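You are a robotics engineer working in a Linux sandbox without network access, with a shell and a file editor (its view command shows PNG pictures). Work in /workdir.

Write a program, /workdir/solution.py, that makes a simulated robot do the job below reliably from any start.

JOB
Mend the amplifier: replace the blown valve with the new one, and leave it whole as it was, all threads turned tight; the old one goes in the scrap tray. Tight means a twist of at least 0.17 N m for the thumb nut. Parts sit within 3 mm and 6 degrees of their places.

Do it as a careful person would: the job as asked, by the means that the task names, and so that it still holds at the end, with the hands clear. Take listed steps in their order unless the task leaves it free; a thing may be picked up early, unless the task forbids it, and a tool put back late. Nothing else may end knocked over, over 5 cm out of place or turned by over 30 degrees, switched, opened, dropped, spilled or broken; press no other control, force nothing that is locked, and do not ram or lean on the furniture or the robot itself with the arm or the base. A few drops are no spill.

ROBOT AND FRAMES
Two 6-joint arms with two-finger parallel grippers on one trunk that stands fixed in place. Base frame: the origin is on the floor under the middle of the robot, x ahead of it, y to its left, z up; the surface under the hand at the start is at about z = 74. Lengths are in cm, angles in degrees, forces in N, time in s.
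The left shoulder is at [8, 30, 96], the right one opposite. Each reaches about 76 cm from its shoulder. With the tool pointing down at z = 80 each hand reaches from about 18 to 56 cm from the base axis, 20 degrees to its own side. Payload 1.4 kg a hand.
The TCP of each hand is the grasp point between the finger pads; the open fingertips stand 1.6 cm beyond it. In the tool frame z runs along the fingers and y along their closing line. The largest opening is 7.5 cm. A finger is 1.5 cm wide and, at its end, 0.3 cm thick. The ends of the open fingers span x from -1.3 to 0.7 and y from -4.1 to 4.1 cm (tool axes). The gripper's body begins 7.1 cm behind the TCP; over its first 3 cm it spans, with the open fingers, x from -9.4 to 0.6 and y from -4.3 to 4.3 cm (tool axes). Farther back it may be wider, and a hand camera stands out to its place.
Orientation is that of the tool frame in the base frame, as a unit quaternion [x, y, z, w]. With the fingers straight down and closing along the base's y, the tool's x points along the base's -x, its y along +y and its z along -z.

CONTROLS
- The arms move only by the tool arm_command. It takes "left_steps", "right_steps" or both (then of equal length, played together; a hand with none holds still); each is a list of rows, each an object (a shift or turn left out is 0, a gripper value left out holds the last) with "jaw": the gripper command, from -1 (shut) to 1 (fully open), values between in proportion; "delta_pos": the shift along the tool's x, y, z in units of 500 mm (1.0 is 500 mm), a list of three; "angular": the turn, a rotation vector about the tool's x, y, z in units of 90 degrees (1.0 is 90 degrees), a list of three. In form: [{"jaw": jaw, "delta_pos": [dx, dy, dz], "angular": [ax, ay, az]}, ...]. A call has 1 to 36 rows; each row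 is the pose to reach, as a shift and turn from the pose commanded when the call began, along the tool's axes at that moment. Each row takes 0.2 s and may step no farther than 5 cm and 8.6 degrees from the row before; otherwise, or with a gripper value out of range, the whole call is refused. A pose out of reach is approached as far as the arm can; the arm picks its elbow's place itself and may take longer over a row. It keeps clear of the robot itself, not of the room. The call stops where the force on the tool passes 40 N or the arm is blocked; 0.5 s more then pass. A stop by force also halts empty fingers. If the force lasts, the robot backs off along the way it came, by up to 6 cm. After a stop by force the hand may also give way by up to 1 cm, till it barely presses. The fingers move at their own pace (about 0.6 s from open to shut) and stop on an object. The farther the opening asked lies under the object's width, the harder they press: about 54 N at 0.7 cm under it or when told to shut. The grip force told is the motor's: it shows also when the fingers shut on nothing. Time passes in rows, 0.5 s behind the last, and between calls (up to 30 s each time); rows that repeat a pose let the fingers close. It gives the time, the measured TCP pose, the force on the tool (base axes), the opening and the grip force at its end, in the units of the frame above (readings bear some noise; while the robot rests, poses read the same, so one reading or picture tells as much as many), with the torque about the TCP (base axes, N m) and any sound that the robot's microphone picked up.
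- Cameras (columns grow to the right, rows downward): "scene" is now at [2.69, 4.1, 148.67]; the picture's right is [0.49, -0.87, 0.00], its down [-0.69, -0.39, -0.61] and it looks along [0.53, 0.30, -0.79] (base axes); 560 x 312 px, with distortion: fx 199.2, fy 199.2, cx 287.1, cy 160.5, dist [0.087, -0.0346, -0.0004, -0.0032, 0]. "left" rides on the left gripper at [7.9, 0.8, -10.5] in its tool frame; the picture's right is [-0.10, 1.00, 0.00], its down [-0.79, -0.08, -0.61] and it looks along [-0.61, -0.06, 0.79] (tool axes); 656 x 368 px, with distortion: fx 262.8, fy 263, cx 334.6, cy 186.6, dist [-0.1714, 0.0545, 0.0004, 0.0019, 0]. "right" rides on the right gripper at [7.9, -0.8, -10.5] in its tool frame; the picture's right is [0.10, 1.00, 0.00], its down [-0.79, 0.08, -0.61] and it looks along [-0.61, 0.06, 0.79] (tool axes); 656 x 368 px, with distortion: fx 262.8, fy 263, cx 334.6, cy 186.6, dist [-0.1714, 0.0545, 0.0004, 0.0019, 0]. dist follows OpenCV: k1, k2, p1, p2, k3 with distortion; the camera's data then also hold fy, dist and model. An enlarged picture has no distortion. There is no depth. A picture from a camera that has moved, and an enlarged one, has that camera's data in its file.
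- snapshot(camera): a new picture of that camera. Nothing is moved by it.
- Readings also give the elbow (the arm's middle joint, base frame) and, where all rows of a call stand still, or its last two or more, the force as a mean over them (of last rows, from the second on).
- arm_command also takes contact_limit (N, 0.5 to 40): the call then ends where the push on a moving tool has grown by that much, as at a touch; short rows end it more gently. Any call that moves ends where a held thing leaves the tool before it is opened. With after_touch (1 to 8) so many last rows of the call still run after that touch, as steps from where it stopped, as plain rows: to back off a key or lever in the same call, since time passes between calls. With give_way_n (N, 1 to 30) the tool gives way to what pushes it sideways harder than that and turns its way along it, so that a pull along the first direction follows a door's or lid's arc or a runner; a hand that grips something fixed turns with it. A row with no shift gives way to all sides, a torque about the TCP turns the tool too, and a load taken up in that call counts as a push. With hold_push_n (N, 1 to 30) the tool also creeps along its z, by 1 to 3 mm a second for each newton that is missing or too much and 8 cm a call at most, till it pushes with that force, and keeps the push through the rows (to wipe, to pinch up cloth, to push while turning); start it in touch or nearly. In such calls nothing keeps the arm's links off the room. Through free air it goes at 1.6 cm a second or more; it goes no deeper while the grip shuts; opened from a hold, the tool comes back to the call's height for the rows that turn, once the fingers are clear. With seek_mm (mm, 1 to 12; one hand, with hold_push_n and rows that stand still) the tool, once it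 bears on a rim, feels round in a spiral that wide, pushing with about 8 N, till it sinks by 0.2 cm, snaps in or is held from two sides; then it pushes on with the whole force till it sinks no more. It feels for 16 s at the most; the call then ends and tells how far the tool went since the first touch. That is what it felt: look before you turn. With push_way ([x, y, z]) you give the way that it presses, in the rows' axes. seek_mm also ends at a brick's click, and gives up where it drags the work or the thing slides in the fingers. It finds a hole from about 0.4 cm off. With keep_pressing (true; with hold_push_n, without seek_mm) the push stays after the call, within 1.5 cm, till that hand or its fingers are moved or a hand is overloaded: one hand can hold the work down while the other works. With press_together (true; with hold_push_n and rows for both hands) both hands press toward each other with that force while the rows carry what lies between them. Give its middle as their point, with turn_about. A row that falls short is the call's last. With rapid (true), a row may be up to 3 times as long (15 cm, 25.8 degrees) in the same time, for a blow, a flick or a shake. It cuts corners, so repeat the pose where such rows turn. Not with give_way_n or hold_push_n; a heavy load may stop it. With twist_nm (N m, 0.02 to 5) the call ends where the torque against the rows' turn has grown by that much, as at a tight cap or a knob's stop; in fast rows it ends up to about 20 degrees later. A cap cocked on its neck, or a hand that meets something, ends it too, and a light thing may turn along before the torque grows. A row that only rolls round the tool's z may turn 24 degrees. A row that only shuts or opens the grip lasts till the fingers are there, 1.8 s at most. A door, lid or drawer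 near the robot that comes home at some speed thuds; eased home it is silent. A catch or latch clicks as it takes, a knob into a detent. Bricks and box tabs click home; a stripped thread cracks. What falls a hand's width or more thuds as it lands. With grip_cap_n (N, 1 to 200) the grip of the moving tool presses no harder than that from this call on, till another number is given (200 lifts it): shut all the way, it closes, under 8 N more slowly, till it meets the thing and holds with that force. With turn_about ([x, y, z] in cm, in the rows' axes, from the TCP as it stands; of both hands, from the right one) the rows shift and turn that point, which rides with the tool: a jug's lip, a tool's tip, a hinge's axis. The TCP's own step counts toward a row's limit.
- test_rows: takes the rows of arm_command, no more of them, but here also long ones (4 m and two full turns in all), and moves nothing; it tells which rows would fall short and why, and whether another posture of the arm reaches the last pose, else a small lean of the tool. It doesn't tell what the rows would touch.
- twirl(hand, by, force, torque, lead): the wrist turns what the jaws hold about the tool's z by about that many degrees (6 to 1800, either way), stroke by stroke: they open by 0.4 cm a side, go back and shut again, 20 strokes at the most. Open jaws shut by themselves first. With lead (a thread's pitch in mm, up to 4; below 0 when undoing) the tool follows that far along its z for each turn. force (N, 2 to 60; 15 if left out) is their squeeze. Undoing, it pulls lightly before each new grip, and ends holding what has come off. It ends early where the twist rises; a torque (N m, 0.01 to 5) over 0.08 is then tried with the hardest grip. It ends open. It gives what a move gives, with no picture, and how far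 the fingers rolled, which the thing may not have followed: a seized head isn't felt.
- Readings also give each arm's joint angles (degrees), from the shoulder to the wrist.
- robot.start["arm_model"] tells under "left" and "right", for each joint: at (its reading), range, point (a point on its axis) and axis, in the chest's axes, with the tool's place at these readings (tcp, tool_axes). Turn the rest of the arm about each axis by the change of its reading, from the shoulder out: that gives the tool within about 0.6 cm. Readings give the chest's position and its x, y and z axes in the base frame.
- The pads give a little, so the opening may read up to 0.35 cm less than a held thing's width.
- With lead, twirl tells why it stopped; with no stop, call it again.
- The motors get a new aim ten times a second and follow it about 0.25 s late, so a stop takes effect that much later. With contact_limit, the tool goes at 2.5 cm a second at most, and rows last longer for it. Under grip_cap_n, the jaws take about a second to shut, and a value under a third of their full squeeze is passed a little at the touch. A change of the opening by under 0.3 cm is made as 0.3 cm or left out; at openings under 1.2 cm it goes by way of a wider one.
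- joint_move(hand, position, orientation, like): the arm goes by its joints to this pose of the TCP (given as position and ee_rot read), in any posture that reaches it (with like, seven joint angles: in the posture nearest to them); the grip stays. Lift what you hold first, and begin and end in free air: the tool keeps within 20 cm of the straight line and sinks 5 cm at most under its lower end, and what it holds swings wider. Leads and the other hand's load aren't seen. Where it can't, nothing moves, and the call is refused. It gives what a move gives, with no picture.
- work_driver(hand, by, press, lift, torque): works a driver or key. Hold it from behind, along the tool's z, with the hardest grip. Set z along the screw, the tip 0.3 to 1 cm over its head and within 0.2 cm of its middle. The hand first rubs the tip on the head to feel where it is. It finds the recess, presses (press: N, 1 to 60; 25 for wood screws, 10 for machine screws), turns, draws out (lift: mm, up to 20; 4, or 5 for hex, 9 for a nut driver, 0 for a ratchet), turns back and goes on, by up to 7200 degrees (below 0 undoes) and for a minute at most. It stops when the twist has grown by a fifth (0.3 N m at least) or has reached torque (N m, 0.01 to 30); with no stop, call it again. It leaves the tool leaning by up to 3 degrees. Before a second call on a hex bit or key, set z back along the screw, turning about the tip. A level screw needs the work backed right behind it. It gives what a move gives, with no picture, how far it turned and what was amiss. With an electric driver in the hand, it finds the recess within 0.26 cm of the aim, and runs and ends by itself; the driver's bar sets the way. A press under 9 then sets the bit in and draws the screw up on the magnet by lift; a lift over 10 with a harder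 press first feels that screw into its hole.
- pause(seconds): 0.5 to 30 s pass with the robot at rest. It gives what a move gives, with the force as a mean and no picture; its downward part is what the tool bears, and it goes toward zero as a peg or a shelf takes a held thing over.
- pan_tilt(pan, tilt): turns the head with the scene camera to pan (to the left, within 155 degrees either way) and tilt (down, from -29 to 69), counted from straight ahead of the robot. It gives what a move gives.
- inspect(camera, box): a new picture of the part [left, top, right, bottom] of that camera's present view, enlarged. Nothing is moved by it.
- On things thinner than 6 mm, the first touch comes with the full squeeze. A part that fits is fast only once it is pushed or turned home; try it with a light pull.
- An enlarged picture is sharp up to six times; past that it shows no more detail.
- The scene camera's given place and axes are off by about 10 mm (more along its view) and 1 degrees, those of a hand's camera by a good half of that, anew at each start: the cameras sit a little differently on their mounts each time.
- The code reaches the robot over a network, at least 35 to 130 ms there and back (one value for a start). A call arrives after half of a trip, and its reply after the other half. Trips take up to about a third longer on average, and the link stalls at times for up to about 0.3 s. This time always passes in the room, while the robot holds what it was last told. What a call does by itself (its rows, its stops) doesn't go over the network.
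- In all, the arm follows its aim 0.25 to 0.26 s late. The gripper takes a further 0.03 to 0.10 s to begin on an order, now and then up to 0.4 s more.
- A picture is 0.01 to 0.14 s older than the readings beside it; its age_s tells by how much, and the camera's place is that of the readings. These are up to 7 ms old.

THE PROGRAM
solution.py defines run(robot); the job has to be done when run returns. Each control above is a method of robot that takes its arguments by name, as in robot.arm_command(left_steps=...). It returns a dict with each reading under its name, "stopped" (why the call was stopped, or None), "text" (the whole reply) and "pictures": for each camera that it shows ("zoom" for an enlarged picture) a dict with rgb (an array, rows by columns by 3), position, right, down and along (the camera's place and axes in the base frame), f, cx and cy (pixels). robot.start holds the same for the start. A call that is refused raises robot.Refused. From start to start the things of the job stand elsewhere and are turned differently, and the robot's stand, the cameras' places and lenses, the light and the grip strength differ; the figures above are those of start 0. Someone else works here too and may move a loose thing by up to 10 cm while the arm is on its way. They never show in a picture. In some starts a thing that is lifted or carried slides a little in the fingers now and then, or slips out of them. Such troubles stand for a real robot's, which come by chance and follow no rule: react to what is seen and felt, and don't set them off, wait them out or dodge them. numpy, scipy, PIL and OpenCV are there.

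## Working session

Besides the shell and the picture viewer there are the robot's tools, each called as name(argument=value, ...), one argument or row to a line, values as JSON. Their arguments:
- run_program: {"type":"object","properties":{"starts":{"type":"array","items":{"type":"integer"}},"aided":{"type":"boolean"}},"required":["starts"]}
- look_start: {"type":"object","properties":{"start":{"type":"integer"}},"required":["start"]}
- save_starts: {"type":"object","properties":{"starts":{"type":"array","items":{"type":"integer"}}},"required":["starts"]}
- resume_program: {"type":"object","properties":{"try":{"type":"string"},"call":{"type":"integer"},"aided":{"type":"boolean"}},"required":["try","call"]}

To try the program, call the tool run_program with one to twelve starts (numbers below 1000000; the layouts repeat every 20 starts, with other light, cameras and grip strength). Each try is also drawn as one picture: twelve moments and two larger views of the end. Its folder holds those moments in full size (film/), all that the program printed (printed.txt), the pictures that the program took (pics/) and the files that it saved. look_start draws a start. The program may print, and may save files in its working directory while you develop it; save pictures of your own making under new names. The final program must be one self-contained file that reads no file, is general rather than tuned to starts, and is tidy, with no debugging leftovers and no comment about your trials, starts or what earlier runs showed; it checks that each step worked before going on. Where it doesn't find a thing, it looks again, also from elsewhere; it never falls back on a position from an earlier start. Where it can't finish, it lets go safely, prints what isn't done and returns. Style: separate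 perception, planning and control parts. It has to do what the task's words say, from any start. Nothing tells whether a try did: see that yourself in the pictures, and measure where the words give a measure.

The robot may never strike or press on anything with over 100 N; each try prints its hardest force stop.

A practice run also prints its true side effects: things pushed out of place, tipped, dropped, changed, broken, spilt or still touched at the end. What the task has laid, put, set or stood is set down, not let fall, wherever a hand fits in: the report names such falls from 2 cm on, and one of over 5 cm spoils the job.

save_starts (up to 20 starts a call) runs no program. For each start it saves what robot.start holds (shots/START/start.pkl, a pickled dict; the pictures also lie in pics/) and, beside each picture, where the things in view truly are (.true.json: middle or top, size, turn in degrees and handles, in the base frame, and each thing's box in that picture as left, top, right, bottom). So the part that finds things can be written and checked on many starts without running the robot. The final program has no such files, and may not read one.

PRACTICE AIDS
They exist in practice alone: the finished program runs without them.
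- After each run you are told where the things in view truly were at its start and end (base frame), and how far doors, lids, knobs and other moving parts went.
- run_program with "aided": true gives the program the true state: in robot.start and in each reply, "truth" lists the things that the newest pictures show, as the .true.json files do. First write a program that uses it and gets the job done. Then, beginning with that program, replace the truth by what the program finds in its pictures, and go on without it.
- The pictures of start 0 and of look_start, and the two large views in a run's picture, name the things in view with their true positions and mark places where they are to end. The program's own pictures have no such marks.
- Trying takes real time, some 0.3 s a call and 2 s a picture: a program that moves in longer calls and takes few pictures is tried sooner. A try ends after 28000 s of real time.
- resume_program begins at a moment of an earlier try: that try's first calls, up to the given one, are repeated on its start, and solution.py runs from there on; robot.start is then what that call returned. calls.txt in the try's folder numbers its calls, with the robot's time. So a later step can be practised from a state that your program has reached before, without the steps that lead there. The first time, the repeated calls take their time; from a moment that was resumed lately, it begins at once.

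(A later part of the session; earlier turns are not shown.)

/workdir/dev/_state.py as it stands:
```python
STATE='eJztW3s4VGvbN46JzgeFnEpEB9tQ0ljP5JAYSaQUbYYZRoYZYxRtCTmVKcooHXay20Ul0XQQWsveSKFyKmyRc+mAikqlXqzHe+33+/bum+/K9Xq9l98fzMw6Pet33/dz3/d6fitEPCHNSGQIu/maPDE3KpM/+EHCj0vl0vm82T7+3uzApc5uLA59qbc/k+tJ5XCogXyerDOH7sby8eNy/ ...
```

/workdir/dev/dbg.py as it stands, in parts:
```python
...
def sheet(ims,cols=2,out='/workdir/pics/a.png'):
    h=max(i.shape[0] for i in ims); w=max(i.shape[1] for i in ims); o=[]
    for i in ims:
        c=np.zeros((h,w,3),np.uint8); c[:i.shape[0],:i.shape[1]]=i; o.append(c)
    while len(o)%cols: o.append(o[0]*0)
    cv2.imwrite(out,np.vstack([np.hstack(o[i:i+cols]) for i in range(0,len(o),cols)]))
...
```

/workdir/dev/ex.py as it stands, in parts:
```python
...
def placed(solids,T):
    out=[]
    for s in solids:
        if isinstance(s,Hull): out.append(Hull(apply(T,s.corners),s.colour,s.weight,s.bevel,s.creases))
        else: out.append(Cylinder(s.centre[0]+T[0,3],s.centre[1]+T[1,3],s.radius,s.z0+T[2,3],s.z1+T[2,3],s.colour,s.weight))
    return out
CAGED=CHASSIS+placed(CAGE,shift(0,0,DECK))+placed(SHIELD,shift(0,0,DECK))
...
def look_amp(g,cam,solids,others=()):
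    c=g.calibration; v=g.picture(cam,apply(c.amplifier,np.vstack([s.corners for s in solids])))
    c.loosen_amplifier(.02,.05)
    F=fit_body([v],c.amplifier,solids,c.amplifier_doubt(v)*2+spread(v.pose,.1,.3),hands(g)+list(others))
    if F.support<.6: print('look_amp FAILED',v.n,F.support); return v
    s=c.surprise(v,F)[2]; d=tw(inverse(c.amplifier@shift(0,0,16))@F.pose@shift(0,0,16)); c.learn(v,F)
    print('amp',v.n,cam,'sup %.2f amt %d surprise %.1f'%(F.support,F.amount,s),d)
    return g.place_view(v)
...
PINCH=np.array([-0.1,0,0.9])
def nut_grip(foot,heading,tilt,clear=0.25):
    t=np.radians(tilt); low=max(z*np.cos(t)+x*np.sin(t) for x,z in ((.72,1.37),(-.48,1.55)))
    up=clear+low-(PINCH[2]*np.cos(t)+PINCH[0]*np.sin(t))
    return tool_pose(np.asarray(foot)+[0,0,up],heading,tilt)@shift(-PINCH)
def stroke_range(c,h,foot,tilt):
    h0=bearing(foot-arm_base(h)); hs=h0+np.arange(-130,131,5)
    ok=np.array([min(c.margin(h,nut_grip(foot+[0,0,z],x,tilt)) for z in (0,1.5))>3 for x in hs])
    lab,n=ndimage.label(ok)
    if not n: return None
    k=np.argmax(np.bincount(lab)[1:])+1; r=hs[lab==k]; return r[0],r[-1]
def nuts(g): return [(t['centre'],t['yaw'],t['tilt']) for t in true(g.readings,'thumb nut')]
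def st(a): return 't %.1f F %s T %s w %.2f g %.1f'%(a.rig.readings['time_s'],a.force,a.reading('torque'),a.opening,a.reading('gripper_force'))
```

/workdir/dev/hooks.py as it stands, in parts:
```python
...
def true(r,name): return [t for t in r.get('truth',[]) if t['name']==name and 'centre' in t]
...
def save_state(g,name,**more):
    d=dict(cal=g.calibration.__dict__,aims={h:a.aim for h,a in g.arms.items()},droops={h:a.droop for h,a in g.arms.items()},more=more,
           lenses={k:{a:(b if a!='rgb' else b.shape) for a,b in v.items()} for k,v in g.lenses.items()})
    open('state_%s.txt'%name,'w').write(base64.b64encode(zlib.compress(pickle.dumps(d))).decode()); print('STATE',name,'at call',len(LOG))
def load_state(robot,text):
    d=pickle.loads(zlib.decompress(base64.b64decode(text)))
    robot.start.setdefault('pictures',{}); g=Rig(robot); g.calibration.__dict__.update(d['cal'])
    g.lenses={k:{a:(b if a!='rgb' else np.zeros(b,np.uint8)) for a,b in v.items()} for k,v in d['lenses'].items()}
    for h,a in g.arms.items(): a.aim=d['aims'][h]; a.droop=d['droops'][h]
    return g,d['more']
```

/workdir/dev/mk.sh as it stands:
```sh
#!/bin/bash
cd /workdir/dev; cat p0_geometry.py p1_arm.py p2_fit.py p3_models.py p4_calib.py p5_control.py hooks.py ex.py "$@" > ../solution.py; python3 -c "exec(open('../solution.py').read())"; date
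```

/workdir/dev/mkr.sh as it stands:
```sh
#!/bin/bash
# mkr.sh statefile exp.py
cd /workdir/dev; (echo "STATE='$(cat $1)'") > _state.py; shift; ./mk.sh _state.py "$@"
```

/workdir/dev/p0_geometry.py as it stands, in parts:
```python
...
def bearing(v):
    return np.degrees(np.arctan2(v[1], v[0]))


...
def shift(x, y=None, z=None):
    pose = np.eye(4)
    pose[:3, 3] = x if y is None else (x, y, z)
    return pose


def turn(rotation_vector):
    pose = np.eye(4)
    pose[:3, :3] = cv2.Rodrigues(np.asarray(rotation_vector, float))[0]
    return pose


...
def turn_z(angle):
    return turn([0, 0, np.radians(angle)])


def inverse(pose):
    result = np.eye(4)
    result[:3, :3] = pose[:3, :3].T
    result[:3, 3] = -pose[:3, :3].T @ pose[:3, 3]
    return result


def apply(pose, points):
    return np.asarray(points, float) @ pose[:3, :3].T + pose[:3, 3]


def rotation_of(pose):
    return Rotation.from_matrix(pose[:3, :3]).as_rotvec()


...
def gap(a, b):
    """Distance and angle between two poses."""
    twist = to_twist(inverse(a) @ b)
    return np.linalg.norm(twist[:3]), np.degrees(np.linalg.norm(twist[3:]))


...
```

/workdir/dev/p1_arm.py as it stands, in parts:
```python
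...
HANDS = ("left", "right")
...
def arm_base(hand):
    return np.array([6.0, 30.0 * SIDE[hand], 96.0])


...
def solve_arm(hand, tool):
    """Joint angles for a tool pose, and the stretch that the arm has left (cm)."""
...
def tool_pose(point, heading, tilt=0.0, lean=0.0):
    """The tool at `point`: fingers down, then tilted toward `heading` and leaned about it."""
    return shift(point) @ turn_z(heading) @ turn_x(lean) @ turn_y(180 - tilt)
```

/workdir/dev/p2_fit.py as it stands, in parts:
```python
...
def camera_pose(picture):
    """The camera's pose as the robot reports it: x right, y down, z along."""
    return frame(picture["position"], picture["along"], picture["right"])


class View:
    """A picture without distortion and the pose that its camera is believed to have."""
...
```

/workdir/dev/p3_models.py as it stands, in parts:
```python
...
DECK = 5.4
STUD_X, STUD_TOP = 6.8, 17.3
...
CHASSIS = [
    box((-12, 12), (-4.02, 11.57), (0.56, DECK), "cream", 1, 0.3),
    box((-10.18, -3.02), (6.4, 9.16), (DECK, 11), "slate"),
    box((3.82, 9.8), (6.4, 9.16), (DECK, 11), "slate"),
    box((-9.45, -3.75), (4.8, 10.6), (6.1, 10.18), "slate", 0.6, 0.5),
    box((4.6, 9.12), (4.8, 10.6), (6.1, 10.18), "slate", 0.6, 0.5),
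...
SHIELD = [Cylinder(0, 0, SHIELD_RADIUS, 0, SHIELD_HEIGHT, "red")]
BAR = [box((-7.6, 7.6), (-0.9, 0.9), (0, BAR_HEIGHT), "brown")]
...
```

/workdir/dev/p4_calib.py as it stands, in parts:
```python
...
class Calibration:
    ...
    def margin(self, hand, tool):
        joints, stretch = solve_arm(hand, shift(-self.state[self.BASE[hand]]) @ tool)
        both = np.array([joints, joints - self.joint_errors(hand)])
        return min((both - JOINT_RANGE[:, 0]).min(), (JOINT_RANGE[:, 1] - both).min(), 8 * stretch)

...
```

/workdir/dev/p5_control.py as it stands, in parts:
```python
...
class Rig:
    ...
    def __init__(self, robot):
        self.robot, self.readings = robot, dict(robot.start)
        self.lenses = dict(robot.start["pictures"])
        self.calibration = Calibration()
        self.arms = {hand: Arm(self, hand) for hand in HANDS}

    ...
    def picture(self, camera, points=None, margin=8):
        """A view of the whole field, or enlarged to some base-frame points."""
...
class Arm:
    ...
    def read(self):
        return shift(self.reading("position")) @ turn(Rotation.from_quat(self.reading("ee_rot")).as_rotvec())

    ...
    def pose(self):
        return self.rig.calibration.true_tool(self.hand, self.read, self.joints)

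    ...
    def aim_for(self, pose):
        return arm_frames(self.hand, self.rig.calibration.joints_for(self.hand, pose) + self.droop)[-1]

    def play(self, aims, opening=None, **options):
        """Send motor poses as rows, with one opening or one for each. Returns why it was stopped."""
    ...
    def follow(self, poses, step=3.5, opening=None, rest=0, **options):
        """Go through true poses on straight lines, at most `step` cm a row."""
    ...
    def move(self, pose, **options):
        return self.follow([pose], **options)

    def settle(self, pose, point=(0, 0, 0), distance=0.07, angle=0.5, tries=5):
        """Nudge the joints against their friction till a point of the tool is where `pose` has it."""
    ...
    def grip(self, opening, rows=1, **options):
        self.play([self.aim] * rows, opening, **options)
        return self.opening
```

resume_program(
  try="008_start0",
  call=41,
  aided=true,
)

```text
start 0: the program ran to its end; ended at 127 s after 12 calls; force stops 0; side effects: va nut0 is still touched; picture: runs/009_start0/film.png
truly, at the start (base frame, cm): valve amplifier middle [47.5, 13.7, 82.6], turned -83.0 degrees; guard cage middle [43.8, 13.2, 85.7], turned -83.0 degrees; new valve middle [65.1, 4.6, 75.5], turned -152.0 degrees; valve shield middle [43.7, 13.2, 83.8], turned -83.0 degrees; thumb nut middle [43.0, 20.0, 90.6], turned -83.0 degrees; thumb nut middle [44.5, 6.5, 90.6], turned -83.0 degrees; scrap tray top [50.8, -8.6, 74.4], turned -76.0 degrees; transistor middle [49.7, -35.0, 74.7], turned -90.0 degrees; transistor middle [43.7, -41.2, 74.7], turned -90.0 degrees; yellow potentiometer middle [49.7, -41.2, 75.7], turned -90.0 degrees; white jack socket middle [55.7, -34.8, 74.7],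 turned -90.0 degrees; pedal battery middle [42.7, -48.2, 74.8], turned -90.0 degrees; black jack socket middle [61.7, -35.2, 74.7], turned -90.0 degrees; circuit board middle [54.2, -48.2, 75.6], turned -90.0 degrees; parts rest middle [54.2, -48.2, 74.6], turned -90.0 degrees; scrap tray middle [50.8, -8.6, 75.5], turned 104.0 degrees
truly, at the end (base frame, cm): valve amplifier middle [47.5, 13.7, 82.6], turned -83.0 degrees; guard cage middle [43.8, 13.2, 85.7], turned -83.0 degrees; new valve middle [65.1, 4.6, 75.5], turned -152.0 degrees; valve shield middle [43.7, 13.2, 83.8], turned -83.0 degrees; thumb nut middle [43.1, 20.0, 94.0], turned -25.0 degrees; thumb nut middle [44.5, 6.5, 90.6], turned -83.0 degrees; scrap tray top [50.8, -8.6, 74.4], turned -76.0 degrees; transistor middle [49.7, -35.0, 74.7], turned -90.0 degrees; transistor middle [43.7, -41.2, 74.7], turned -90.0 degrees; yellow potentiometer middle [49.7, -41.2, 75.7], turned -90.0 degrees; white jack socket middle [55.7, -34.8, 74.7], turned -90.0 degrees; pedal battery middle [42.7, -48.2, 74.8], turned -90.0 degrees; black jack socket middle [61.7, -35.2, 74.7], turned -90.0 degrees; circuit board middle [54.2, -48.2, 75.6], turned -90.0 degrees; parts rest middle [54.2, -48.2, 74.6], turned -90.0 degrees; scrap tray middle [50.8, -8.6, 75.5], turned 104.0 degrees
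0 z 0.31 t 85.6 F [-5.4  1.7  0.2] T [-0.11 -0.11  0.  ] w 2.30 g 46.1 [-0.19  0.02  0.12] ([43.0, 20.0, 91.0], -52.0, 0) [90.3, 91.6] wall 7
STATE c0 at call 2
1 z 0.37 t 91.2 F [-7.9  2.3 -5.4] T [ 0.01 -0.09 -0.08] w 2.30 g 43.9 [-0.27  0.07  0.14] ([43.0, 20.0, 91.0], 159.0, 0) [90.4, 91.7] wall 14
STATE c1 at call 3
2 z 0.43 t 96.8 F [-4.5  1.3 -1.2] T [ 0.01  0.05 -0.07] w 2.34 g 44.5 [-0.22  0.05  0.21] ([43.0, 20.0, 91.1], 10.0, 0) [90.4, 91.7] wall 26
STATE c2 at call 4
3 z 0.48 t 102.3 F [ 5.1 -1.6  1.4] T [-0.07 -0.08 -0.11] w 2.38 g 45.3 [-0.1  -0.09  0.23] ([43.0, 20.0, 91.1], -141.0, 0) [90.5, 91.8] wall 37
STATE c3 at call 5
4 z 0.54 t 108.3 F [-3.5  0.9 -1.9] T [ 0.06 -0.05 -0.05] w 2.38 g 48.0 [-0.21  0.    0.24] ([43.0, 20.0, 91.2], 67.0, 0) [90.5, 91.8] wall 46
STATE c4 at call 6
5 z 0.60 t 113.9 F [-5.3  1.5 -3.3] T [-0.03 -0.29  0.  ] w 2.34 g 46.5 [-0.21  0.1   0.16] ([43.0, 20.0, 91.2], -85.0, 0) [90.6, 91.9] wall 54
STATE c5 at call 7
6 z 0.66 t 119.9 F [-6.4  2.7 -2. ] T [ 0.02 -0.07  0.02] w 2.30 g 53.3 [-0.16  0.08  0.27] ([43.0, 20.0, 91.5], 125.0, 1) [90.8, 92.1] wall 62
STATE c6 at call 8
7 z 0.72 t 125.5 F [-6.8  1.3 -2.7] T [-0.01 -0.13  0.02] w 2.34 g 44.8 [-0.15  0.18  0.25] ([43.0, 20.0, 91.5], -25.0, 0) [90.9, 92.2] wall 70
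STATE c7 at call 9
t 127.4 F [-1.4  0.7 -0.8] T [ 0.01 -0.03  0.  ] w 2.34 g 44.7 [([43.1, 20.0, 94.0], -25.0, 0), ([44.5, 6.5, 90.6], -83.0, 0)]
STATE d at call 12
```

```bash
cd /workdir; ls runs; grep -v STATE runs/009*/printed.txt
```

```text
002_start1
003_start3
004_start0
005_start0
006_start0
007_start0
008_start0
009_start0
0 z 0.31 t 85.6 F [-5.4  1.7  0.2] T [-0.11 -0.11  0.  ] w 2.30 g 46.1 [-0.19  0.02  0.12] ([43.0, 20.0, 91.0], -52.0, 0) [90.3, 91.6] wall 7
1 z 0.37 t 91.2 F [-7.9  2.3 -5.4] T [ 0.01 -0.09 -0.08] w 2.30 g 43.9 [-0.27  0.07  0.14] ([43.0, 20.0, 91.0], 159.0, 0) [90.4, 91.7] wall 14
2 z 0.43 t 96.8 F [-4.5  1.3 -1.2] T [ 0.01  0.05 -0.07] w 2.34 g 44.5 [-0.22  0.05  0.21] ([43.0, 20.0, 91.1], 10.0, 0) [90.4, 91.7] wall 26
3 z 0.48 t 102.3 F [ 5.1 -1.6  1.4] T [-0.07 -0.08 -0.11] w 2.38 g 45.3 [-0.1  -0.09  0.23] ([43.0, 20.0, 91.1], -141.0, 0) [90.5, 91.8] wall 37
4 z 0.54 t 108.3 F [-3.5  0.9 -1.9] T [ 0.06 -0.05 -0.05] w 2.38 g 48.0 [-0.21  0.    0.24] ([43.0, 20.0, 91.2], 67.0, 0) [90.5, 91.8] wall 46
5 z 0.60 t 113.9 F [-5.3  1.5 -3.3] T [-0.03 -0.29  0.  ] w 2.34 g 46.5 [-0.21  0.1   0.16] ([43.0, 20.0, 91.2], -85.0, 0) [90.6, 91.9] wall 54
6 z 0.66 t 119.9 F [-6.4  2.7 -2. ] T [ 0.02 -0.07  0.02] w 2.30 g 53.3 [-0.16  0.08  0.27] ([43.0, 20.0, 91.5], 125.0, 1) [90.8, 92.1] wall 62
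7 z 0.72 t 125.5 F [-6.8  1.3 -2.7] T [-0.01 -0.13  0.02] w 2.34 g 44.8 [-0.15  0.18  0.25] ([43.0, 20.0, 91.5], -25.0, 0) [90.9, 92.2] wall 70
t 127.4 F [-1.4  0.7 -0.8] T [ 0.01 -0.03  0.  ] w 2.34 g 44.7 [([43.1, 20.0, 94.0], -25.0, 0), ([44.5, 6.5, 90.6], -83.0, 0)]
```

```bash
cd /workdir; tail -15 runs/009_start0/calls.txt; cat > dev/rect.py <<'EOF'
import sys; sys.path.insert(0,'/workdir/dev')
for f in ('p0_geometry','p1_arm','p2_fit','p3_models','dbg'): exec(open('/workdir/dev/%s.py'%f).read())
import json
ims=[]
for s in map(int,sys.argv[1:]):
    d=pickle.load(open('/workdir/shots/%d/start.pkl'%s,'rb')); p=d['pictures']['scene']
    th=[t for f in glob.glob('/workdir/shots/%d/pics/*.true.json'%s) for t in json.load(open(f))['things']]
    xs,ys=np.meshgrid(np.arange(100,0,-.25),np.arange(65,-65,-.25),indexing='ij'); P=np.dstack([xs,ys,xs*0+74])
    L=apply(inverse(camera_pose(p)),P); K=np.array([[p['f'],0,p['cx']],[0,p.get('fy',p['f']),p['cy']],[0,0,1.]])
    fl=L[...,:2]/np.maximum(L[...,2:],1); r2=(fl**2).sum(-1,keepdims=True); k=p['dist']
    px=(fl*(1+k[0]*r2+k[1]*r2**2)*p['f']+[p['cx'],p['cy']]).astype(np.float32); px[r2[...,0]>3]=-5
    im=cv2.remap(np.ascontiguousarray(p['rgb'][...,::-1]),px[...,0],px[...,1],cv2.INTER_CUBIC); im=(255*(im/255)**.7).astype(np.uint8)
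    Q=lambda x,y:(int((65-y)*4),int((100-x)*4))
    for h in HANDS: cv2.circle(im,Q(*arm_base(h)[:2]),4*50,(0,255,0),1)
    for t in th:
        if t['name'] in('new valve',) and 'centre' in t: cv2.circle(im,Q(*t['centre'][:2]),18,(0,0,255),1)
    cv2.putText(im,str(s),(5,20),0,.7,(0,255,255),2); ims.append(im)
sheet(ims,4)
EOF
python3 dev/rect.py 0 1 2 3 4 5 6 7 8 9 10 11
```

```text
39 76.1 s arm_command
40 76.2 s inspect
41 81.4 s arm_command
42 82.4 s arm_command
43 85.6 s arm_command
44 91.2 s arm_command
45 96.8 s arm_command
46 102.3 s arm_command
47 108.3 s arm_command
48 113.9 s arm_command
49 119.9 s arm_command
50 125.5 s arm_command
51 125.6 s inspect
52 127.4 s arm_command
53 127.5 s inspect
```

View /workdir/pics/a.png

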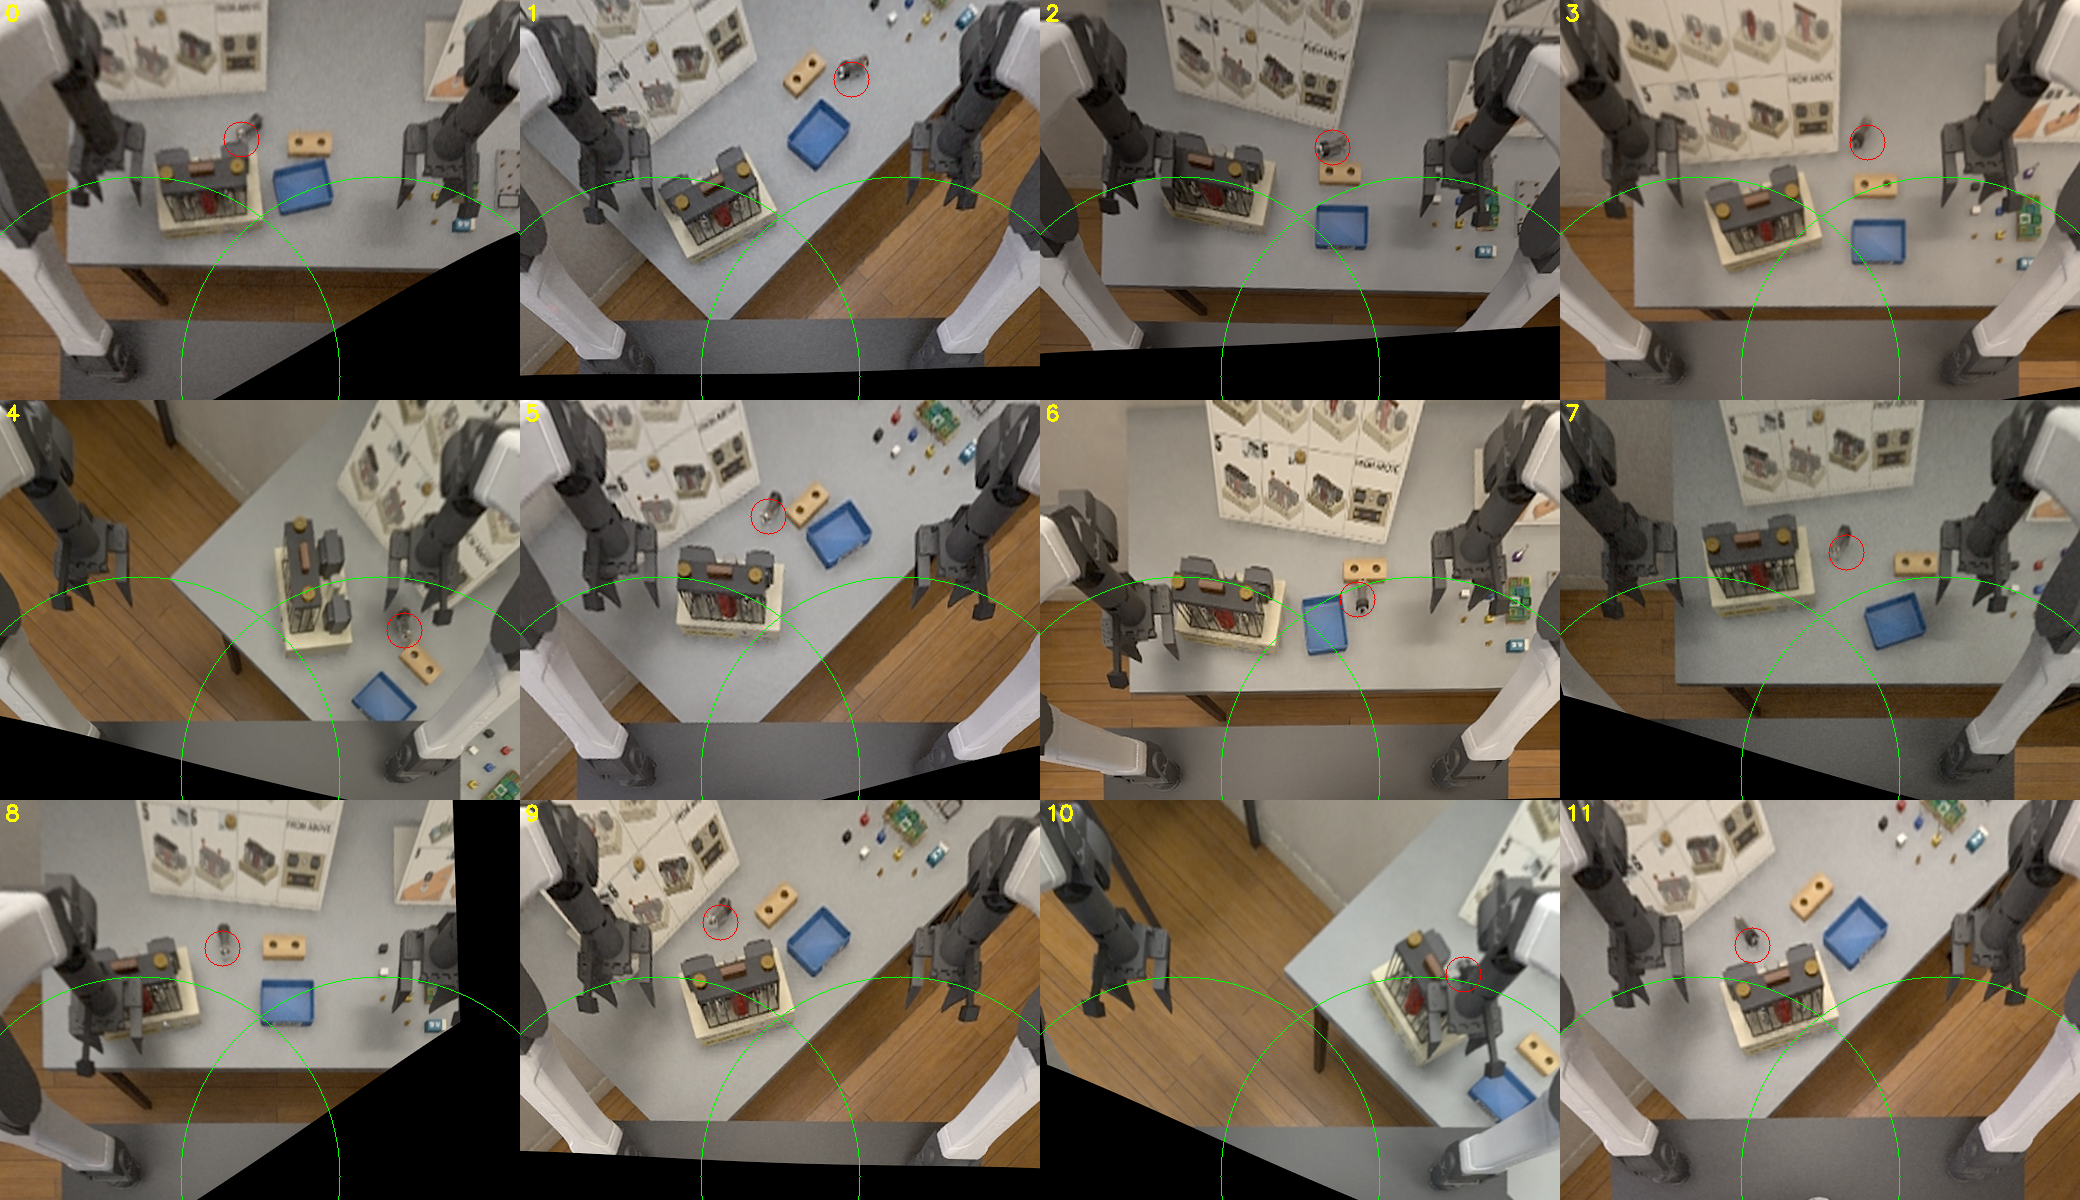

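```bash
cd /workdir/dev; cat >> ex.py <<'EOF'
def polar(h,T):
    p=T[:3,3]-arm_base(h); b=bearing(p); return np.array([np.hypot(*p[:2]),b,p[2]]),turn_z(-b)@shift(-T[:3,3])@T
def arc(h,A,B):
    (pa,ra),(pb,rb)=polar(h,A),polar(h,B); ja,jb=solve_arm(h,A)[0],solve_arm(h,B)[0]
    ra=ra@turn_z(-ja[5]); rb=rb@turn_z(-jb[5]); w=rotation_of(inverse(ra)@rb)
    n=int(max(gap(A,B)[0]/3,abs(ja[5]-jb[5])/7,gap(A,B)[1]/7))+1; out=[]
    for s in np.arange(1,n+1)/n:
        r,b,z=pa+(pb-pa)*s
        out.append(shift(arm_base(h))@turn_z(b)@shift(r,0,z)@ra@turn(w*s)@turn_z(ja[5]+(jb[5]-ja[5])*s))
    return out
def up(T,z): return shift(0,0,z)@T
def go(a,T,**k):
    P=arc(a.hand,a.pose,T); m=min(a.rig.calibration.margin(a.hand,p) for p in P)
    if m<0: print('   margin',m)
    a.droop*=0
    return a.follow(P,step=4.8,**k)
def tr(g,name): return [(t['centre'],t['yaw'],t['tilt']) for t in true(g.readings,name)]
def err(a,T): return np.r_[a.pose[:3,3]-T[:3,3],np.degrees(rotation_of(a.pose@inverse(T)))]
def strokes(a,foot,lo,hi,tilt,n,z,sign=1):
    A=lambda z,x: a.aim_for(nut_grip(foot+[0,0,z],x,tilt))
    if sign<0: lo,hi=hi,lo
    k=int(np.ceil(abs(hi-lo)/24.5)); xs=np.linspace(lo,hi,k+1); dz=0.1*(hi-lo)/360
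    for i in range(n):
        aims=[]; op=[]
        if i: aims+=[A(z,hi)]*2+[A(z,x) for x in xs[::-1][1:]]+[A(z,lo)]; op+=[3.6]*len(aims)
        aims+=[A(z,lo)]*2+[A(z+dz*j/k,x) for j,x in enumerate(xs)][1:]; z+=dz
        op+=[1.5]*(len(aims)-len(op)); a.play(aims,op,rapid=True)
    return z
EOF
cat > e7.py <<'EOF'
def experiment(robot):
    g,m=load_state(robot,STATE); h='left'; a=g.arms[h]; c=g.calibration; yaw=m['yaw']
    def park_nut(p):
        go(a,nut_grip(np.r_[p,95],0,15)); a.move(nut_grip(np.r_[p,75.5],0,15))
        a.move(nut_grip(np.r_[p,73.7],0,15),step=.4,contact_limit=8); print('down',st(a),nuts(g))
        a.grip(3.6); a.move(nut_grip(np.r_[p,79],0,15)); g.picture(h,np.r_[p,74]+np.array([[-3,-3,0],[3,3,3]])); print(nuts(g))
        a.move(nut_grip(np.r_[p,95],0,15))
    a.move(up(a.pose,2)); park_nut([38,31])
    foot=apply(c.amplifier,(STUD_X,0,16)); tilt=15
    print([stroke_range(c,h,foot,t) for t in (0,10,15,20,30)])
    tilt=20; lo,hi=stroke_range(c,h,foot,tilt)
    go(a,nut_grip(foot+[0,0,5],lo,tilt)); look_amp(g,h,CAGED); foot=apply(c.amplifier,(STUD_X,0,16))
    a.move(nut_grip(foot,lo,tilt),step=1); look_amp(g,h,CAGED); foot=apply(c.amplifier,(STUD_X,0,16))
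    n=int(np.ceil(2400/(hi-lo))); z=strokes(a,foot,lo,hi,tilt,n,0); print(n,z,st(a),nuts(g))
    a.move(nut_grip(foot+[0,0,z+3],hi,tilt),step=.5,contact_limit=15); print(st(a),nuts(g))
    a.move(up(a.pose,2)); park_nut([38,36])
    save_state(g,'e',yaw=yaw)
    for p,hd,t in (((-6.8,2,23),0,0),((0,2,27),0,0),((6.8,2,23),0,10)):
        go(a,tool_pose(apply(c.amplifier,p),yaw+hd,t),opening=7.5); look_amp(g,h,CAGED)
        g.picture(h,apply(c.amplifier@shift(p[0],0,16),[[-2,-2,0],[2,2,2]]))
    def handle(z=0): return tool_pose(apply(c.amplifier,(0,0,17.3+z)),yaw,30)@shift(-PINCH)
    go(a,handle(4),opening=6.3); a.move(handle(),step=1); look_amp(g,h,CAGED); a.settle(handle()); print('grip',a.grip(0),st(a)); g.picture(h)
    save_state(g,'f',yaw=yaw)
    for z in (1,2.5,13.5):
        a.move(handle(z),step=.5 if z<3 else 2); print(z,st(a),err(a,handle(z)),tr(g,'guard cage')); g.picture(h)
    g.picture('scene',apply(c.amplifier,[[-12,-4,0],[12,4,30]]))
    P=tool_pose((52,41,74+17.3-5.4),-20,30)@shift(-PINCH)
    go(a,up(P,19)); a.move(up(P,1.5)); print(st(a),err(a,up(P,1.5)),tr(g,'guard cage')); a.move(up(P,-.3),step=.4); print(st(a),err(a,P),tr(g,'guard cage'))
    a.grip(7.5); a.move(up(P,12)); g.picture(h); print(tr(g,'guard cage'))
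    for p,hd,t in (((0,2,27),0,0),((-6.8,2,22),0,0),((0,3,22),0,30),((3,0,22),-80,10),((6.8,2,22),0,10)):
        go(a,tool_pose(apply(c.amplifier,p),yaw+hd,t),opening=7.5); look_amp(g,h,CHASSIS+placed(SHIELD,shift(0,0,DECK))+placed(BAR,shift(0,0,14.2)))
        g.picture(h,apply(c.amplifier,[[-8,-2,5],[8,2,17]]))
    print(g.readings['truth'])
    save_state(g,'g',yaw=yaw)
EOF
./mkr.sh ../runs/009_start0/state_d.txt e7.py
```

```text
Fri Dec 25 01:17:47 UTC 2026
```

resume_program(
  try="009_start0",
  call=53,
  aided=true,
)

```text
start 0: the program ran to its end; ended at 269 s after 81 calls; force stops 0; side effects: none; picture: runs/010_start0/film.png
truly, at the start (base frame, cm): valve amplifier middle [47.5, 13.7, 82.6], turned -83.0 degrees; guard cage middle [43.8, 13.2, 85.7], turned -83.0 degrees; new valve middle [65.1, 4.6, 75.5], turned -152.0 degrees; valve shield middle [43.7, 13.2, 83.8], turned -83.0 degrees; thumb nut middle [43.0, 20.0, 90.6], turned -83.0 degrees; thumb nut middle [44.5, 6.5, 90.6], turned -83.0 degrees; scrap tray top [50.8, -8.6, 74.4], turned -76.0 degrees; transistor middle [49.7, -35.0, 74.7], turned -90.0 degrees; transistor middle [43.7, -41.2, 74.7], turned -90.0 degrees; yellow potentiometer middle [49.7, -41.2, 75.7], turned -90.0 degrees; white jack socket middle [55.7, -34.8, 74.7], turned -90.0 degrees; pedal battery middle [42.7, -48.2, 74.8], turned -90.0 degrees; black jack socket middle [61.7, -35.2, 74.7], turned -90.0 degrees; circuit board middle [54.2, -48.2, 75.6], turned -90.0 degrees; parts rest middle [54.2, -48.2, 74.6], turned -90.0 degrees; scrap tray middle [50.8, -8.6, 75.5], turned 104.0 degrees
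truly, at the end (base frame, cm): valve amplifier middle [47.5, 13.7, 82.6], turned -83.0 degrees; keeper bar middle [43.7, 13.2, 88.6], turned -83.0 degrees; guard cage middle [43.8, 13.2, 85.7], turned -83.0 degrees; new valve middle [65.1, 4.6, 75.5], turned -152.0 degrees; valve shield middle [43.7, 13.2, 83.8], turned -83.0 degrees; thumb nut middle [38.4, 30.8, 74.6], turned -115.0 degrees; scrap tray top [50.8, -8.6, 74.4], turned -76.0 degrees; transistor middle [49.7, -35.0, 74.7], turned -90.0 degrees; transistor middle [43.7, -41.2, 74.7], turned -90.0 degrees; yellow potentiometer middle [49.7, -41.2, 75.7], turned -90.0 degrees; white jack socket middle [55.7, -34.8, 74.7], turned -90.0 degrees; pedal battery middle [42.7, -48.2, 74.8], turned -90.0 degrees; black jack socket middle [61.7, -35.2, 74.7], turned -90.0 degrees; circuit board middle [54.2, -48.2, 75.6], turned -90.0 degrees; parts rest middle [54.2, -48.2, 74.6], turned -90.0 degrees; scrap tray middle [50.8, -8.6, 75.5], turned 104.0 degrees
] T [ 0.01  0.06 -0.04] w 0.00 g 42.5 [ 0.5   3.98 -2.09 -0.28 -0.83 -0.15] [([43.6, 13.3, 85.7], -83.0, 0)]
[([43.6, 13.3, 85.7], -83.0, 0)]
   margin -21.457128006305695
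look_amp FAILED 68 0.46993002264967376
look_amp FAILED 71 0.4665538982008304
look_amp FAILED 74 0.15126200847305926
look_amp FAILED 77 0.3989260262973
look_amp FAILED 80 0.27490164676391743
[{'name': 'valve amplifier', 'centre': [47.5, 13.7, 82.6], 'size': [24.0, 15.6, 17.3], 'yaw': -83.0, 'tilt': 0, 'foot_top_z': [74.0, 91.3]}, {'name': 'keeper bar', 'centre': [43.7, 13.2, 88.6], 'size': [15.2, 1.8, 0.8], 'yaw': -83.0, 'tilt': 0, 'foot_top_z': [88.2, 89.0]}, {'name': 'guard cage', 'centre': [43.8, 13.2, 85.7], 'size': [17.0, 5.6, 12.6], 'yaw': -83.0, 'tilt': 0, 'foot_top_z': [79.4, 92.0]}, {'name': 'new valve', 'centre': [65.1, 4.6, 75.5], 'size': [3.2, 3.2, 8.0], 'yaw': -152.0, 'tilt': 92, 'foot_top_z': [73.5, 77.5]}, {'name': 'valve shield', 'centre': [43.7, 13.2, 83.8], 'size': [4.1, 4.1, 8.8], 'yaw': -83.0, 'tilt': 0, 'foot_top_z': [79.4, 88.2]}, {'name': 'thumb nut', 'centre': [38.4, 30.8, 74.6], 'size': [2.5, 2.4, 1.3], 'yaw': -115.0, 'tilt': 0, 'foot_top_z': [74.0, 75.3]}, {'name': 'thumb nut', 'centre': [38.4, 35.8, 74.6], 'size': [2.5, 2.4, 1.3], 'yaw': 157.0, 'tilt': 0, 'foot_top_z': [74.0, 75.3]}, {'name': 'scrap tray', 'top': [50.8, -8.6, 74.4], 'size': [12.2, 9.2], 'yaw': -76.0}, {'name': 'transistor', 'centre': [49.7, -35.0, 74.7], 'size': [1.0, 1.0, 1.4], 'yaw': -90.0, 'tilt': 0, 'foot_top_z': [74.0, 75.4]}, {'name': 'transistor', 'centre': [43.7, -41.2, 74.7], 'size': [1.0, 1.0, 1.4], 'yaw': -90.0, 'tilt': 0, 'foot_top_z': [74.0, 75.4]}, {'name': 'yellow potentiometer', 'centre': [49.7, -41.2, 75.7], 'size': [1.6, 1.6, 3.4], 'yaw': -90.0, 'tilt': 0, 'foot_top_z': [74.0, 77.4]}, {'name': 'white jack socket', 'centre': [55.7, -34.8, 74.7], 'size': [2.1, 1.5, 1.5], 'yaw': -90.0, 'tilt': 0, 'foot_top_z': [74.0, 75.5]}, {'name': 'pedal battery', 'centre': [42.7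, -48.2, 74.8], 'size': [4.8, 2.6, 1.7], 'yaw': -90.0, 'tilt': 0, 'foot_top_z': [74.0, 75.7]}, {'name': 'black jack socket', 'centre': [61.7, -35.2, 74.7], 'size': [2.1, 1.5, 1.5], 'yaw': -90.0, 'tilt': 0, 'foot_top_z': [74.0, 75.5]}, {'name': 'circuit board', 'centre': [54.2, -48.2, 75.6], 'size': [5.2, 10.5, 0.6], 'yaw': -90.0, 'tilt': 0, 'foot_top_z': [75.3, 75.9]}, {'name': 'parts rest', 'centre': [54.2, -48.2, 74.6], 'size': [4.8, 11.2, 1.3], 'yaw': -90.0, 'tilt': 0, 'foot_top_z': [74.0, 75.3]}]
STATE g at call 81
```

```bash
cd /workdir; ls runs/010*/pics; head -c 3500 runs/010*/printed.txt
```

```text
075_zoom.json
075_zoom.png
083_zoom.json
083_zoom.png
087_zoom.json
087_zoom.png
089_zoom.json
089_zoom.png
117_zoom.json
117_zoom.png
120_zoom.json
120_zoom.png
121_zoom.json
121_zoom.png
123_zoom.json
123_zoom.png
124_zoom.json
124_zoom.png
127_zoom.json
127_zoom.png
128_zoom.json
128_zoom.png
131_zoom.json
131_zoom.png
138_zoom.json
138_zoom.png
141_zoom.json
141_zoom.png
143_zoom.json
143_zoom.png
145_zoom.json
145_zoom.png
146_zoom.json
146_zoom.png
152_zoom.json
152_zoom.png
155_zoom.json
155_zoom.png
156_zoom.json
156_zoom.png
158_zoom.json
158_zoom.png
159_zoom.json
159_zoom.png
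161_zoom.json
161_zoom.png
162_zoom.json
162_zoom.png
164_zoom.json
164_zoom.png
165_zoom.json
165_zoom.png
167_zoom.json
167_zoom.png
168_zoom.json
168_zoom.png
down t 135.4 F [-0.8 -0.2  3. ] T [-0.05  0.02  0.04] w 2.34 g 45.1 [([38.4, 30.8, 74.7], -115.0, 0), ([44.5, 6.5, 90.6], -83.0, 0)]
[([38.4, 30.8, 74.6], -115.0, 0), ([44.5, 6.5, 90.6], -83.0, 0)]
[(np.float64(-146.35643789698773), np.float64(-86.35643789698773)), (np.float64(-146.35643789698773), np.float64(78.64356210301227)), (np.float64(-131.35643789698773), np.float64(73.64356210301227)), (np.float64(-126.35643789698773), np.float64(63.64356210301227)), (np.float64(-121.35643789698773), np.float64(58.64356210301227))]
   margin -4.9356397482558805
amp 10 left sup 0.70 amt 222 surprise 2.7 [ 0.23 -0.36 -0.08 -0.79 -0.41 -0.02]
amp 12 left sup 0.66 amt 249 surprise 1.6 [ 0.1   0.04 -0.04  0.34 -0.24 -0.04]
13 0.6861111111111111 t 211.5 F [ 8.5 -6.3  2.5] T [-0.03  0.06 -0.04] w 2.38 g 46.9 [([38.4, 30.8, 74.6], -115.0, 0), ([44.6, 6.5, 91.3], -139.0, 1)]
   [26] stopped: stopped in row 4 (left hand): the force on the tool changed by as much as was asked; the commanded pose now lies on the row's line, as far along as the tool got
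t 212.8 F [-7.5  6.6 -3.4] T [ 0.02  0.02 -0.06] w 2.38 g 47.1 [([38.4, 30.8, 74.6], -115.0, 0), ([44.5, 6.5, 91.7], -139.0, 1)]
down t 220.7 F [-0.5 -0.3  4.3] T [0.04 0.09 0.  ] w 2.38 g 47.1 [([38.4, 30.8, 74.6], -115.0, 0), ([38.4, 35.8, 74.7], 157.0, 4)]
[([38.4, 30.8, 74.6], -115.0, 0), ([38.4, 35.8, 74.6], 157.0, 0)]
STATE e at call 34
amp 36 left sup 0.88 amt 649 surprise 2.9 [-0.22 -0.03 -0.14  0.18 -0.04 -0.42]
   margin -21.606748253662502
amp 39 left sup 0.86 amt 676 surprise 2.0 [-0.1  -0.17 -0.   -0.26 -0.01 -0.25]
amp 42 left sup 0.87 amt 656 surprise 1.6 [ 0.01  0.15  0.01  0.37 -0.13 -0.21]
amp 46 left sup 0.76 amt 456 surprise 2.2 [ 0.04  0.08 -0.05 -0.39 -0.25  0.06]
grip 0.0 t 238.7 F [15.4  7.4  4. ] T [0.07 0.04 0.03] w 0.00 g 40.6
STATE f at call 53
1 t 243.5 F [ 2.  -2.1  3.5] T [-0.05  0.03 -0.01] w 0.00 g 41.2 [ 1.65  1.27 -0.84 -4.36 -3.9  -0.63] [([43.6, 13.3, 85.7], -83.0, 0)]
2.5 t 245.0 F [ 1.1  0.3 -3. ] T [-0.09 -0.07 -0.08] w 0.00 g 41.5 [ 1.32  1.37 -1.87 -3.68 -2.88 -0.73] [([43.6, 13.3, 85.7], -83.0, 0)]
13.5 t 246.8 F [-2.3  1.  -5.1] T [-0.08 -0.11  0.09] w 0.00 g 41.9 [-0.38  2.52 -2.81 -1.61  1.38 -0.61] [([43.6, 13.3, 85.7], -83.0, 0)]
t 251.4 F [-1.2 -0.8  2.4] T [-0.01  0.15  0.03] w 0.00 g 41.9 [ 0.58  4.23 -1.91 -0.33 -0.81 -0.04] [([43.6, 13.3, 85.7], -83.0, 0)]
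t 253.0 F [1.1 0.5 1. ] T [ 0.01  0.06 -0.04] w 0.00 g 42.5 [ 0.5   3.98 -2.09 -0.28 -0.83 -0.15] [([43.6, 13.3, 85.7], -83.0, 0)]
[([43.6, 13.3, 85.7], -83.0, 0)]
   margin -21.457128006305695
look_amp FAILED 68 0.46993002264967376
look_amp FAILED 71 0.4665538982008304
look_amp FAILED 74 0.15126200847305926
look_amp FAILED 77 0.3989260262973
look_amp FAILED 80 0.27490164676391743
[{'name': 'valve amplifier', 'centre': [47.5, 13.7, 82.6], 'size': [24.0, 15.6, 17.3], 'yaw': -83.0, 'tilt': 0, 'foot_top_z': [74.0, 91.3]}, {'name': 'keeper bar', 'centre': [43.7, 13.2, 88.6], 'size': [15.2, 1.8, 0.8], 'yaw': -83.0, 'tilt': 0, 'foot_top_z': [88.2, 89.0]}, {'name': 'guard cage', 'centre': [43.8, 13.2, 85.7], 'size': [17.0, 5.6, 12.6], 'yaw': -83.0, 'tilt': 0, 'foot_top_z': [79.4, 92.0]}, {'name': 'new valve', 'centre': [65.1, 4.6, 75.5], 'size': [3.2, 3.2, 8.0], 'yaw': -152.0, 'tilt': 92, 'foot_top_z': [73.5, 77.5]}, {'name': 'valve shield', 'centre': [43.7, 13.2, 83.8], 'size': [4.1, 4.1, 8.8], 'yaw': -83.0, 'tilt': 0, 'foot_top_z': [79.4, 88.2]}, {'name': 'thumb nut', 'centre': [38.4, 30.8, 74.6], 'size': [2.
```

```bash
cd /workdir; cat > dev/ld.py <<'EOF'
import sys
for f in ('p0_geometry','p1_arm','p2_fit','p3_models','dbg'): exec(open('/workdir/dev/%s.py'%f).read())
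def load(run):
    return pickle.load(open(glob.glob('/workdir/runs/%s*/log.pkl'%run)[0],'rb'))
def mkview(v):
    w=View(dict(rgb=v['rgb'],f=v['f'],cx=v['centre'][0]+.5,cy=v['centre'][1]+.5,position=[0,0,0],along=[0,0,1],right=[1,0,0]),v['pose']); w.reported=v['reported']; w.camera=v['camera']; w.joints=v['joints']; w.n=v['n']; return w
def readpose(r,h): return shift(r[h+'_position'])@turn(Rotation.from_quat(r[h+'_ee_rot']).as_rotvec())
EOF
python3 - <<'EOF'
exec(open('/workdir/dev/ld.py').read())
L,V=load('010')
for i,(n,k,r) in enumerate(L):
    if n=='arm_command' and 24<=i<=52:
        ex=[l for l in r['text'].split('\n') if not l.startswith(('left_','right_','chest','head','time_s'))]
        print(i+1,len(k['left_steps']),r['time_s'],r['left_position'],r['left_joint angles'],ex)
EOF
```

```text
25 21 211.5 [44.45, 5.6, 92.98] [33.3, 40.4, 0.0, 60.1, 78.3, 107.1, 99.8] ["left joints allow a turn about the tool's z of: [40.0, -10.0]"]
26 7 212.8 [44.3, 5.64, 93.39] [33.4, 40.7, 0.0, 58.6, 80.1, 107.1, 99.8] ["left joints allow a turn about the tool's z of: [40.0, -10.0]", "stopped in row 4 (left hand): the force on the tool changed by as much as was asked; the commanded pose now lies on the row's line, as far along as the tool got"]
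27 1 213.6 [44.41, 5.69, 95.46] [33.3, 41.4, 0.0, 52.8, 84.9, 107.1, 99.7] ["left joints allow a turn about the tool's z of: [10.0, -10.0]"]
28 16 217.3 [38.16, 36.02, 97.0] [-12.1, 5.4, 0.0, 100.8, 56.4, 84.5, -9.4] ["left joints allow a turn about the tool's z of: [110.0, -130.0]"]
29 6 219.1 [38.47, 36.23, 77.67] [-12.4, 23.3, 0.0, 127.3, 11.3, 84.5, -9.6] ["left joints allow a turn about the tool's z of: [110.0, -130.0]"]
30 5 220.7 [38.52, 36.14, 76.26] [-12.2, 25.9, 0.0, 127.9, 8.2, 84.5, -9.6] ["left joints allow a turn about the tool's z of: [110.0, -130.0]"]
31 1 221.7 [38.41, 36.11, 75.98] [-12.1, 26.5, 0.0, 127.7, 8.2, 84.5, -9.5] ["left joints allow a turn about the tool's z of: [110.0, -130.0]"]
32 2 222.7 [38.2, 36.11, 80.82] [-12.3, 18.3, 0.0, 124.9, 19.6, 84.5, -9.6] ["left joints allow a turn about the tool's z of: [110.0, -130.0]"]
34 5 224.3 [38.16, 36.01, 96.83] [-12.1, 5.4, 0.0, 101.2, 56.1, 84.5, -9.4] ["left joints allow a turn about the tool's z of: [110.0, -130.0]"]
35 6 226.2 [45.18, 19.81, 97.25] [11.1, 37.4, 0.0, 56.2, 82.4, 86.8, 20.2] ["left joints allow a turn about the tool's z of: [140.0, -100.0]"]
38 3 227.7 [46.95, 17.15, 98.48] [13.9, 41.2, 0.0, 46.7, 84.3, 86.8, 22.4] ['left hand out of reach, approached as far as the arm can: row 2 (row 2: joint 4 at its end (1 is at the shoulder); short by 2.5 cm and 1.0 degrees)', "left joints allow a turn about the tool's z of: [10.0, -90.0]"]
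41 4 229.7 [46.6, 10.49, 95.33] [23.4, 38.7, 0.0, 58.0, 71.0, 91.9, 31.6] ["left joints allow a turn about the tool's z of: [150.0, -80.0]"]
44 4 231.6 [43.87, 16.68, 94.16] [21.1, 9.6, 0.0, 106.1, 33.4, 101.1, 27.0] ["left joints allow a turn about the tool's z of: [150.0, -90.0]"]
45 5 233.2 [44.94, 16.38, 92.43] [21.1, 10.1, 0.0, 111.1, 24.0, 101.5, 27.1] ["left joints allow a turn about the tool's z of: [150.0, -90.0]"]
47 1 234.4 [44.52, 15.46, 92.52] [25.0, 12.6, 0.0, 106.9, 29.7, 108.4, 31.4] ["left joints allow a turn about the tool's z of: [160.0, -80.0]"]
48 1 235.2 [44.38, 14.98, 92.62] [25.9, 13.8, 0.0, 104.5, 32.5, 109.1, 32.4] ["left joints allow a turn about the tool's z of: [160.0, -80.0]"]
49 1 235.9 [44.28, 14.32, 92.7] [26.2, 13.9, 0.0, 104.1, 32.8, 107.6, 32.4] ["left joints allow a turn about the tool's z of: [160.0, -80.0]"]
50 1 236.7 [44.21, 13.91, 92.77] [26.4, 13.8, 0.0, 104.1, 32.6, 106.8, 32.4] ["left joints allow a turn about the tool's z of: [160.0, -80.0]"]
51 1 237.5 [44.13, 13.73, 92.79] [26.6, 13.8, 0.0, 104.0, 32.6, 106.6, 32.4] ["left joints allow a turn about the tool's z of: [160.0, -80.0]"]
52 1 238.7 [44.08, 11.8, 93.4] [27.8, 13.6, 0.0, 103.2, 31.6, 103.3, 31.1] ["left joints allow a turn about the tool's z of: [160.0, -80.0]"]
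```

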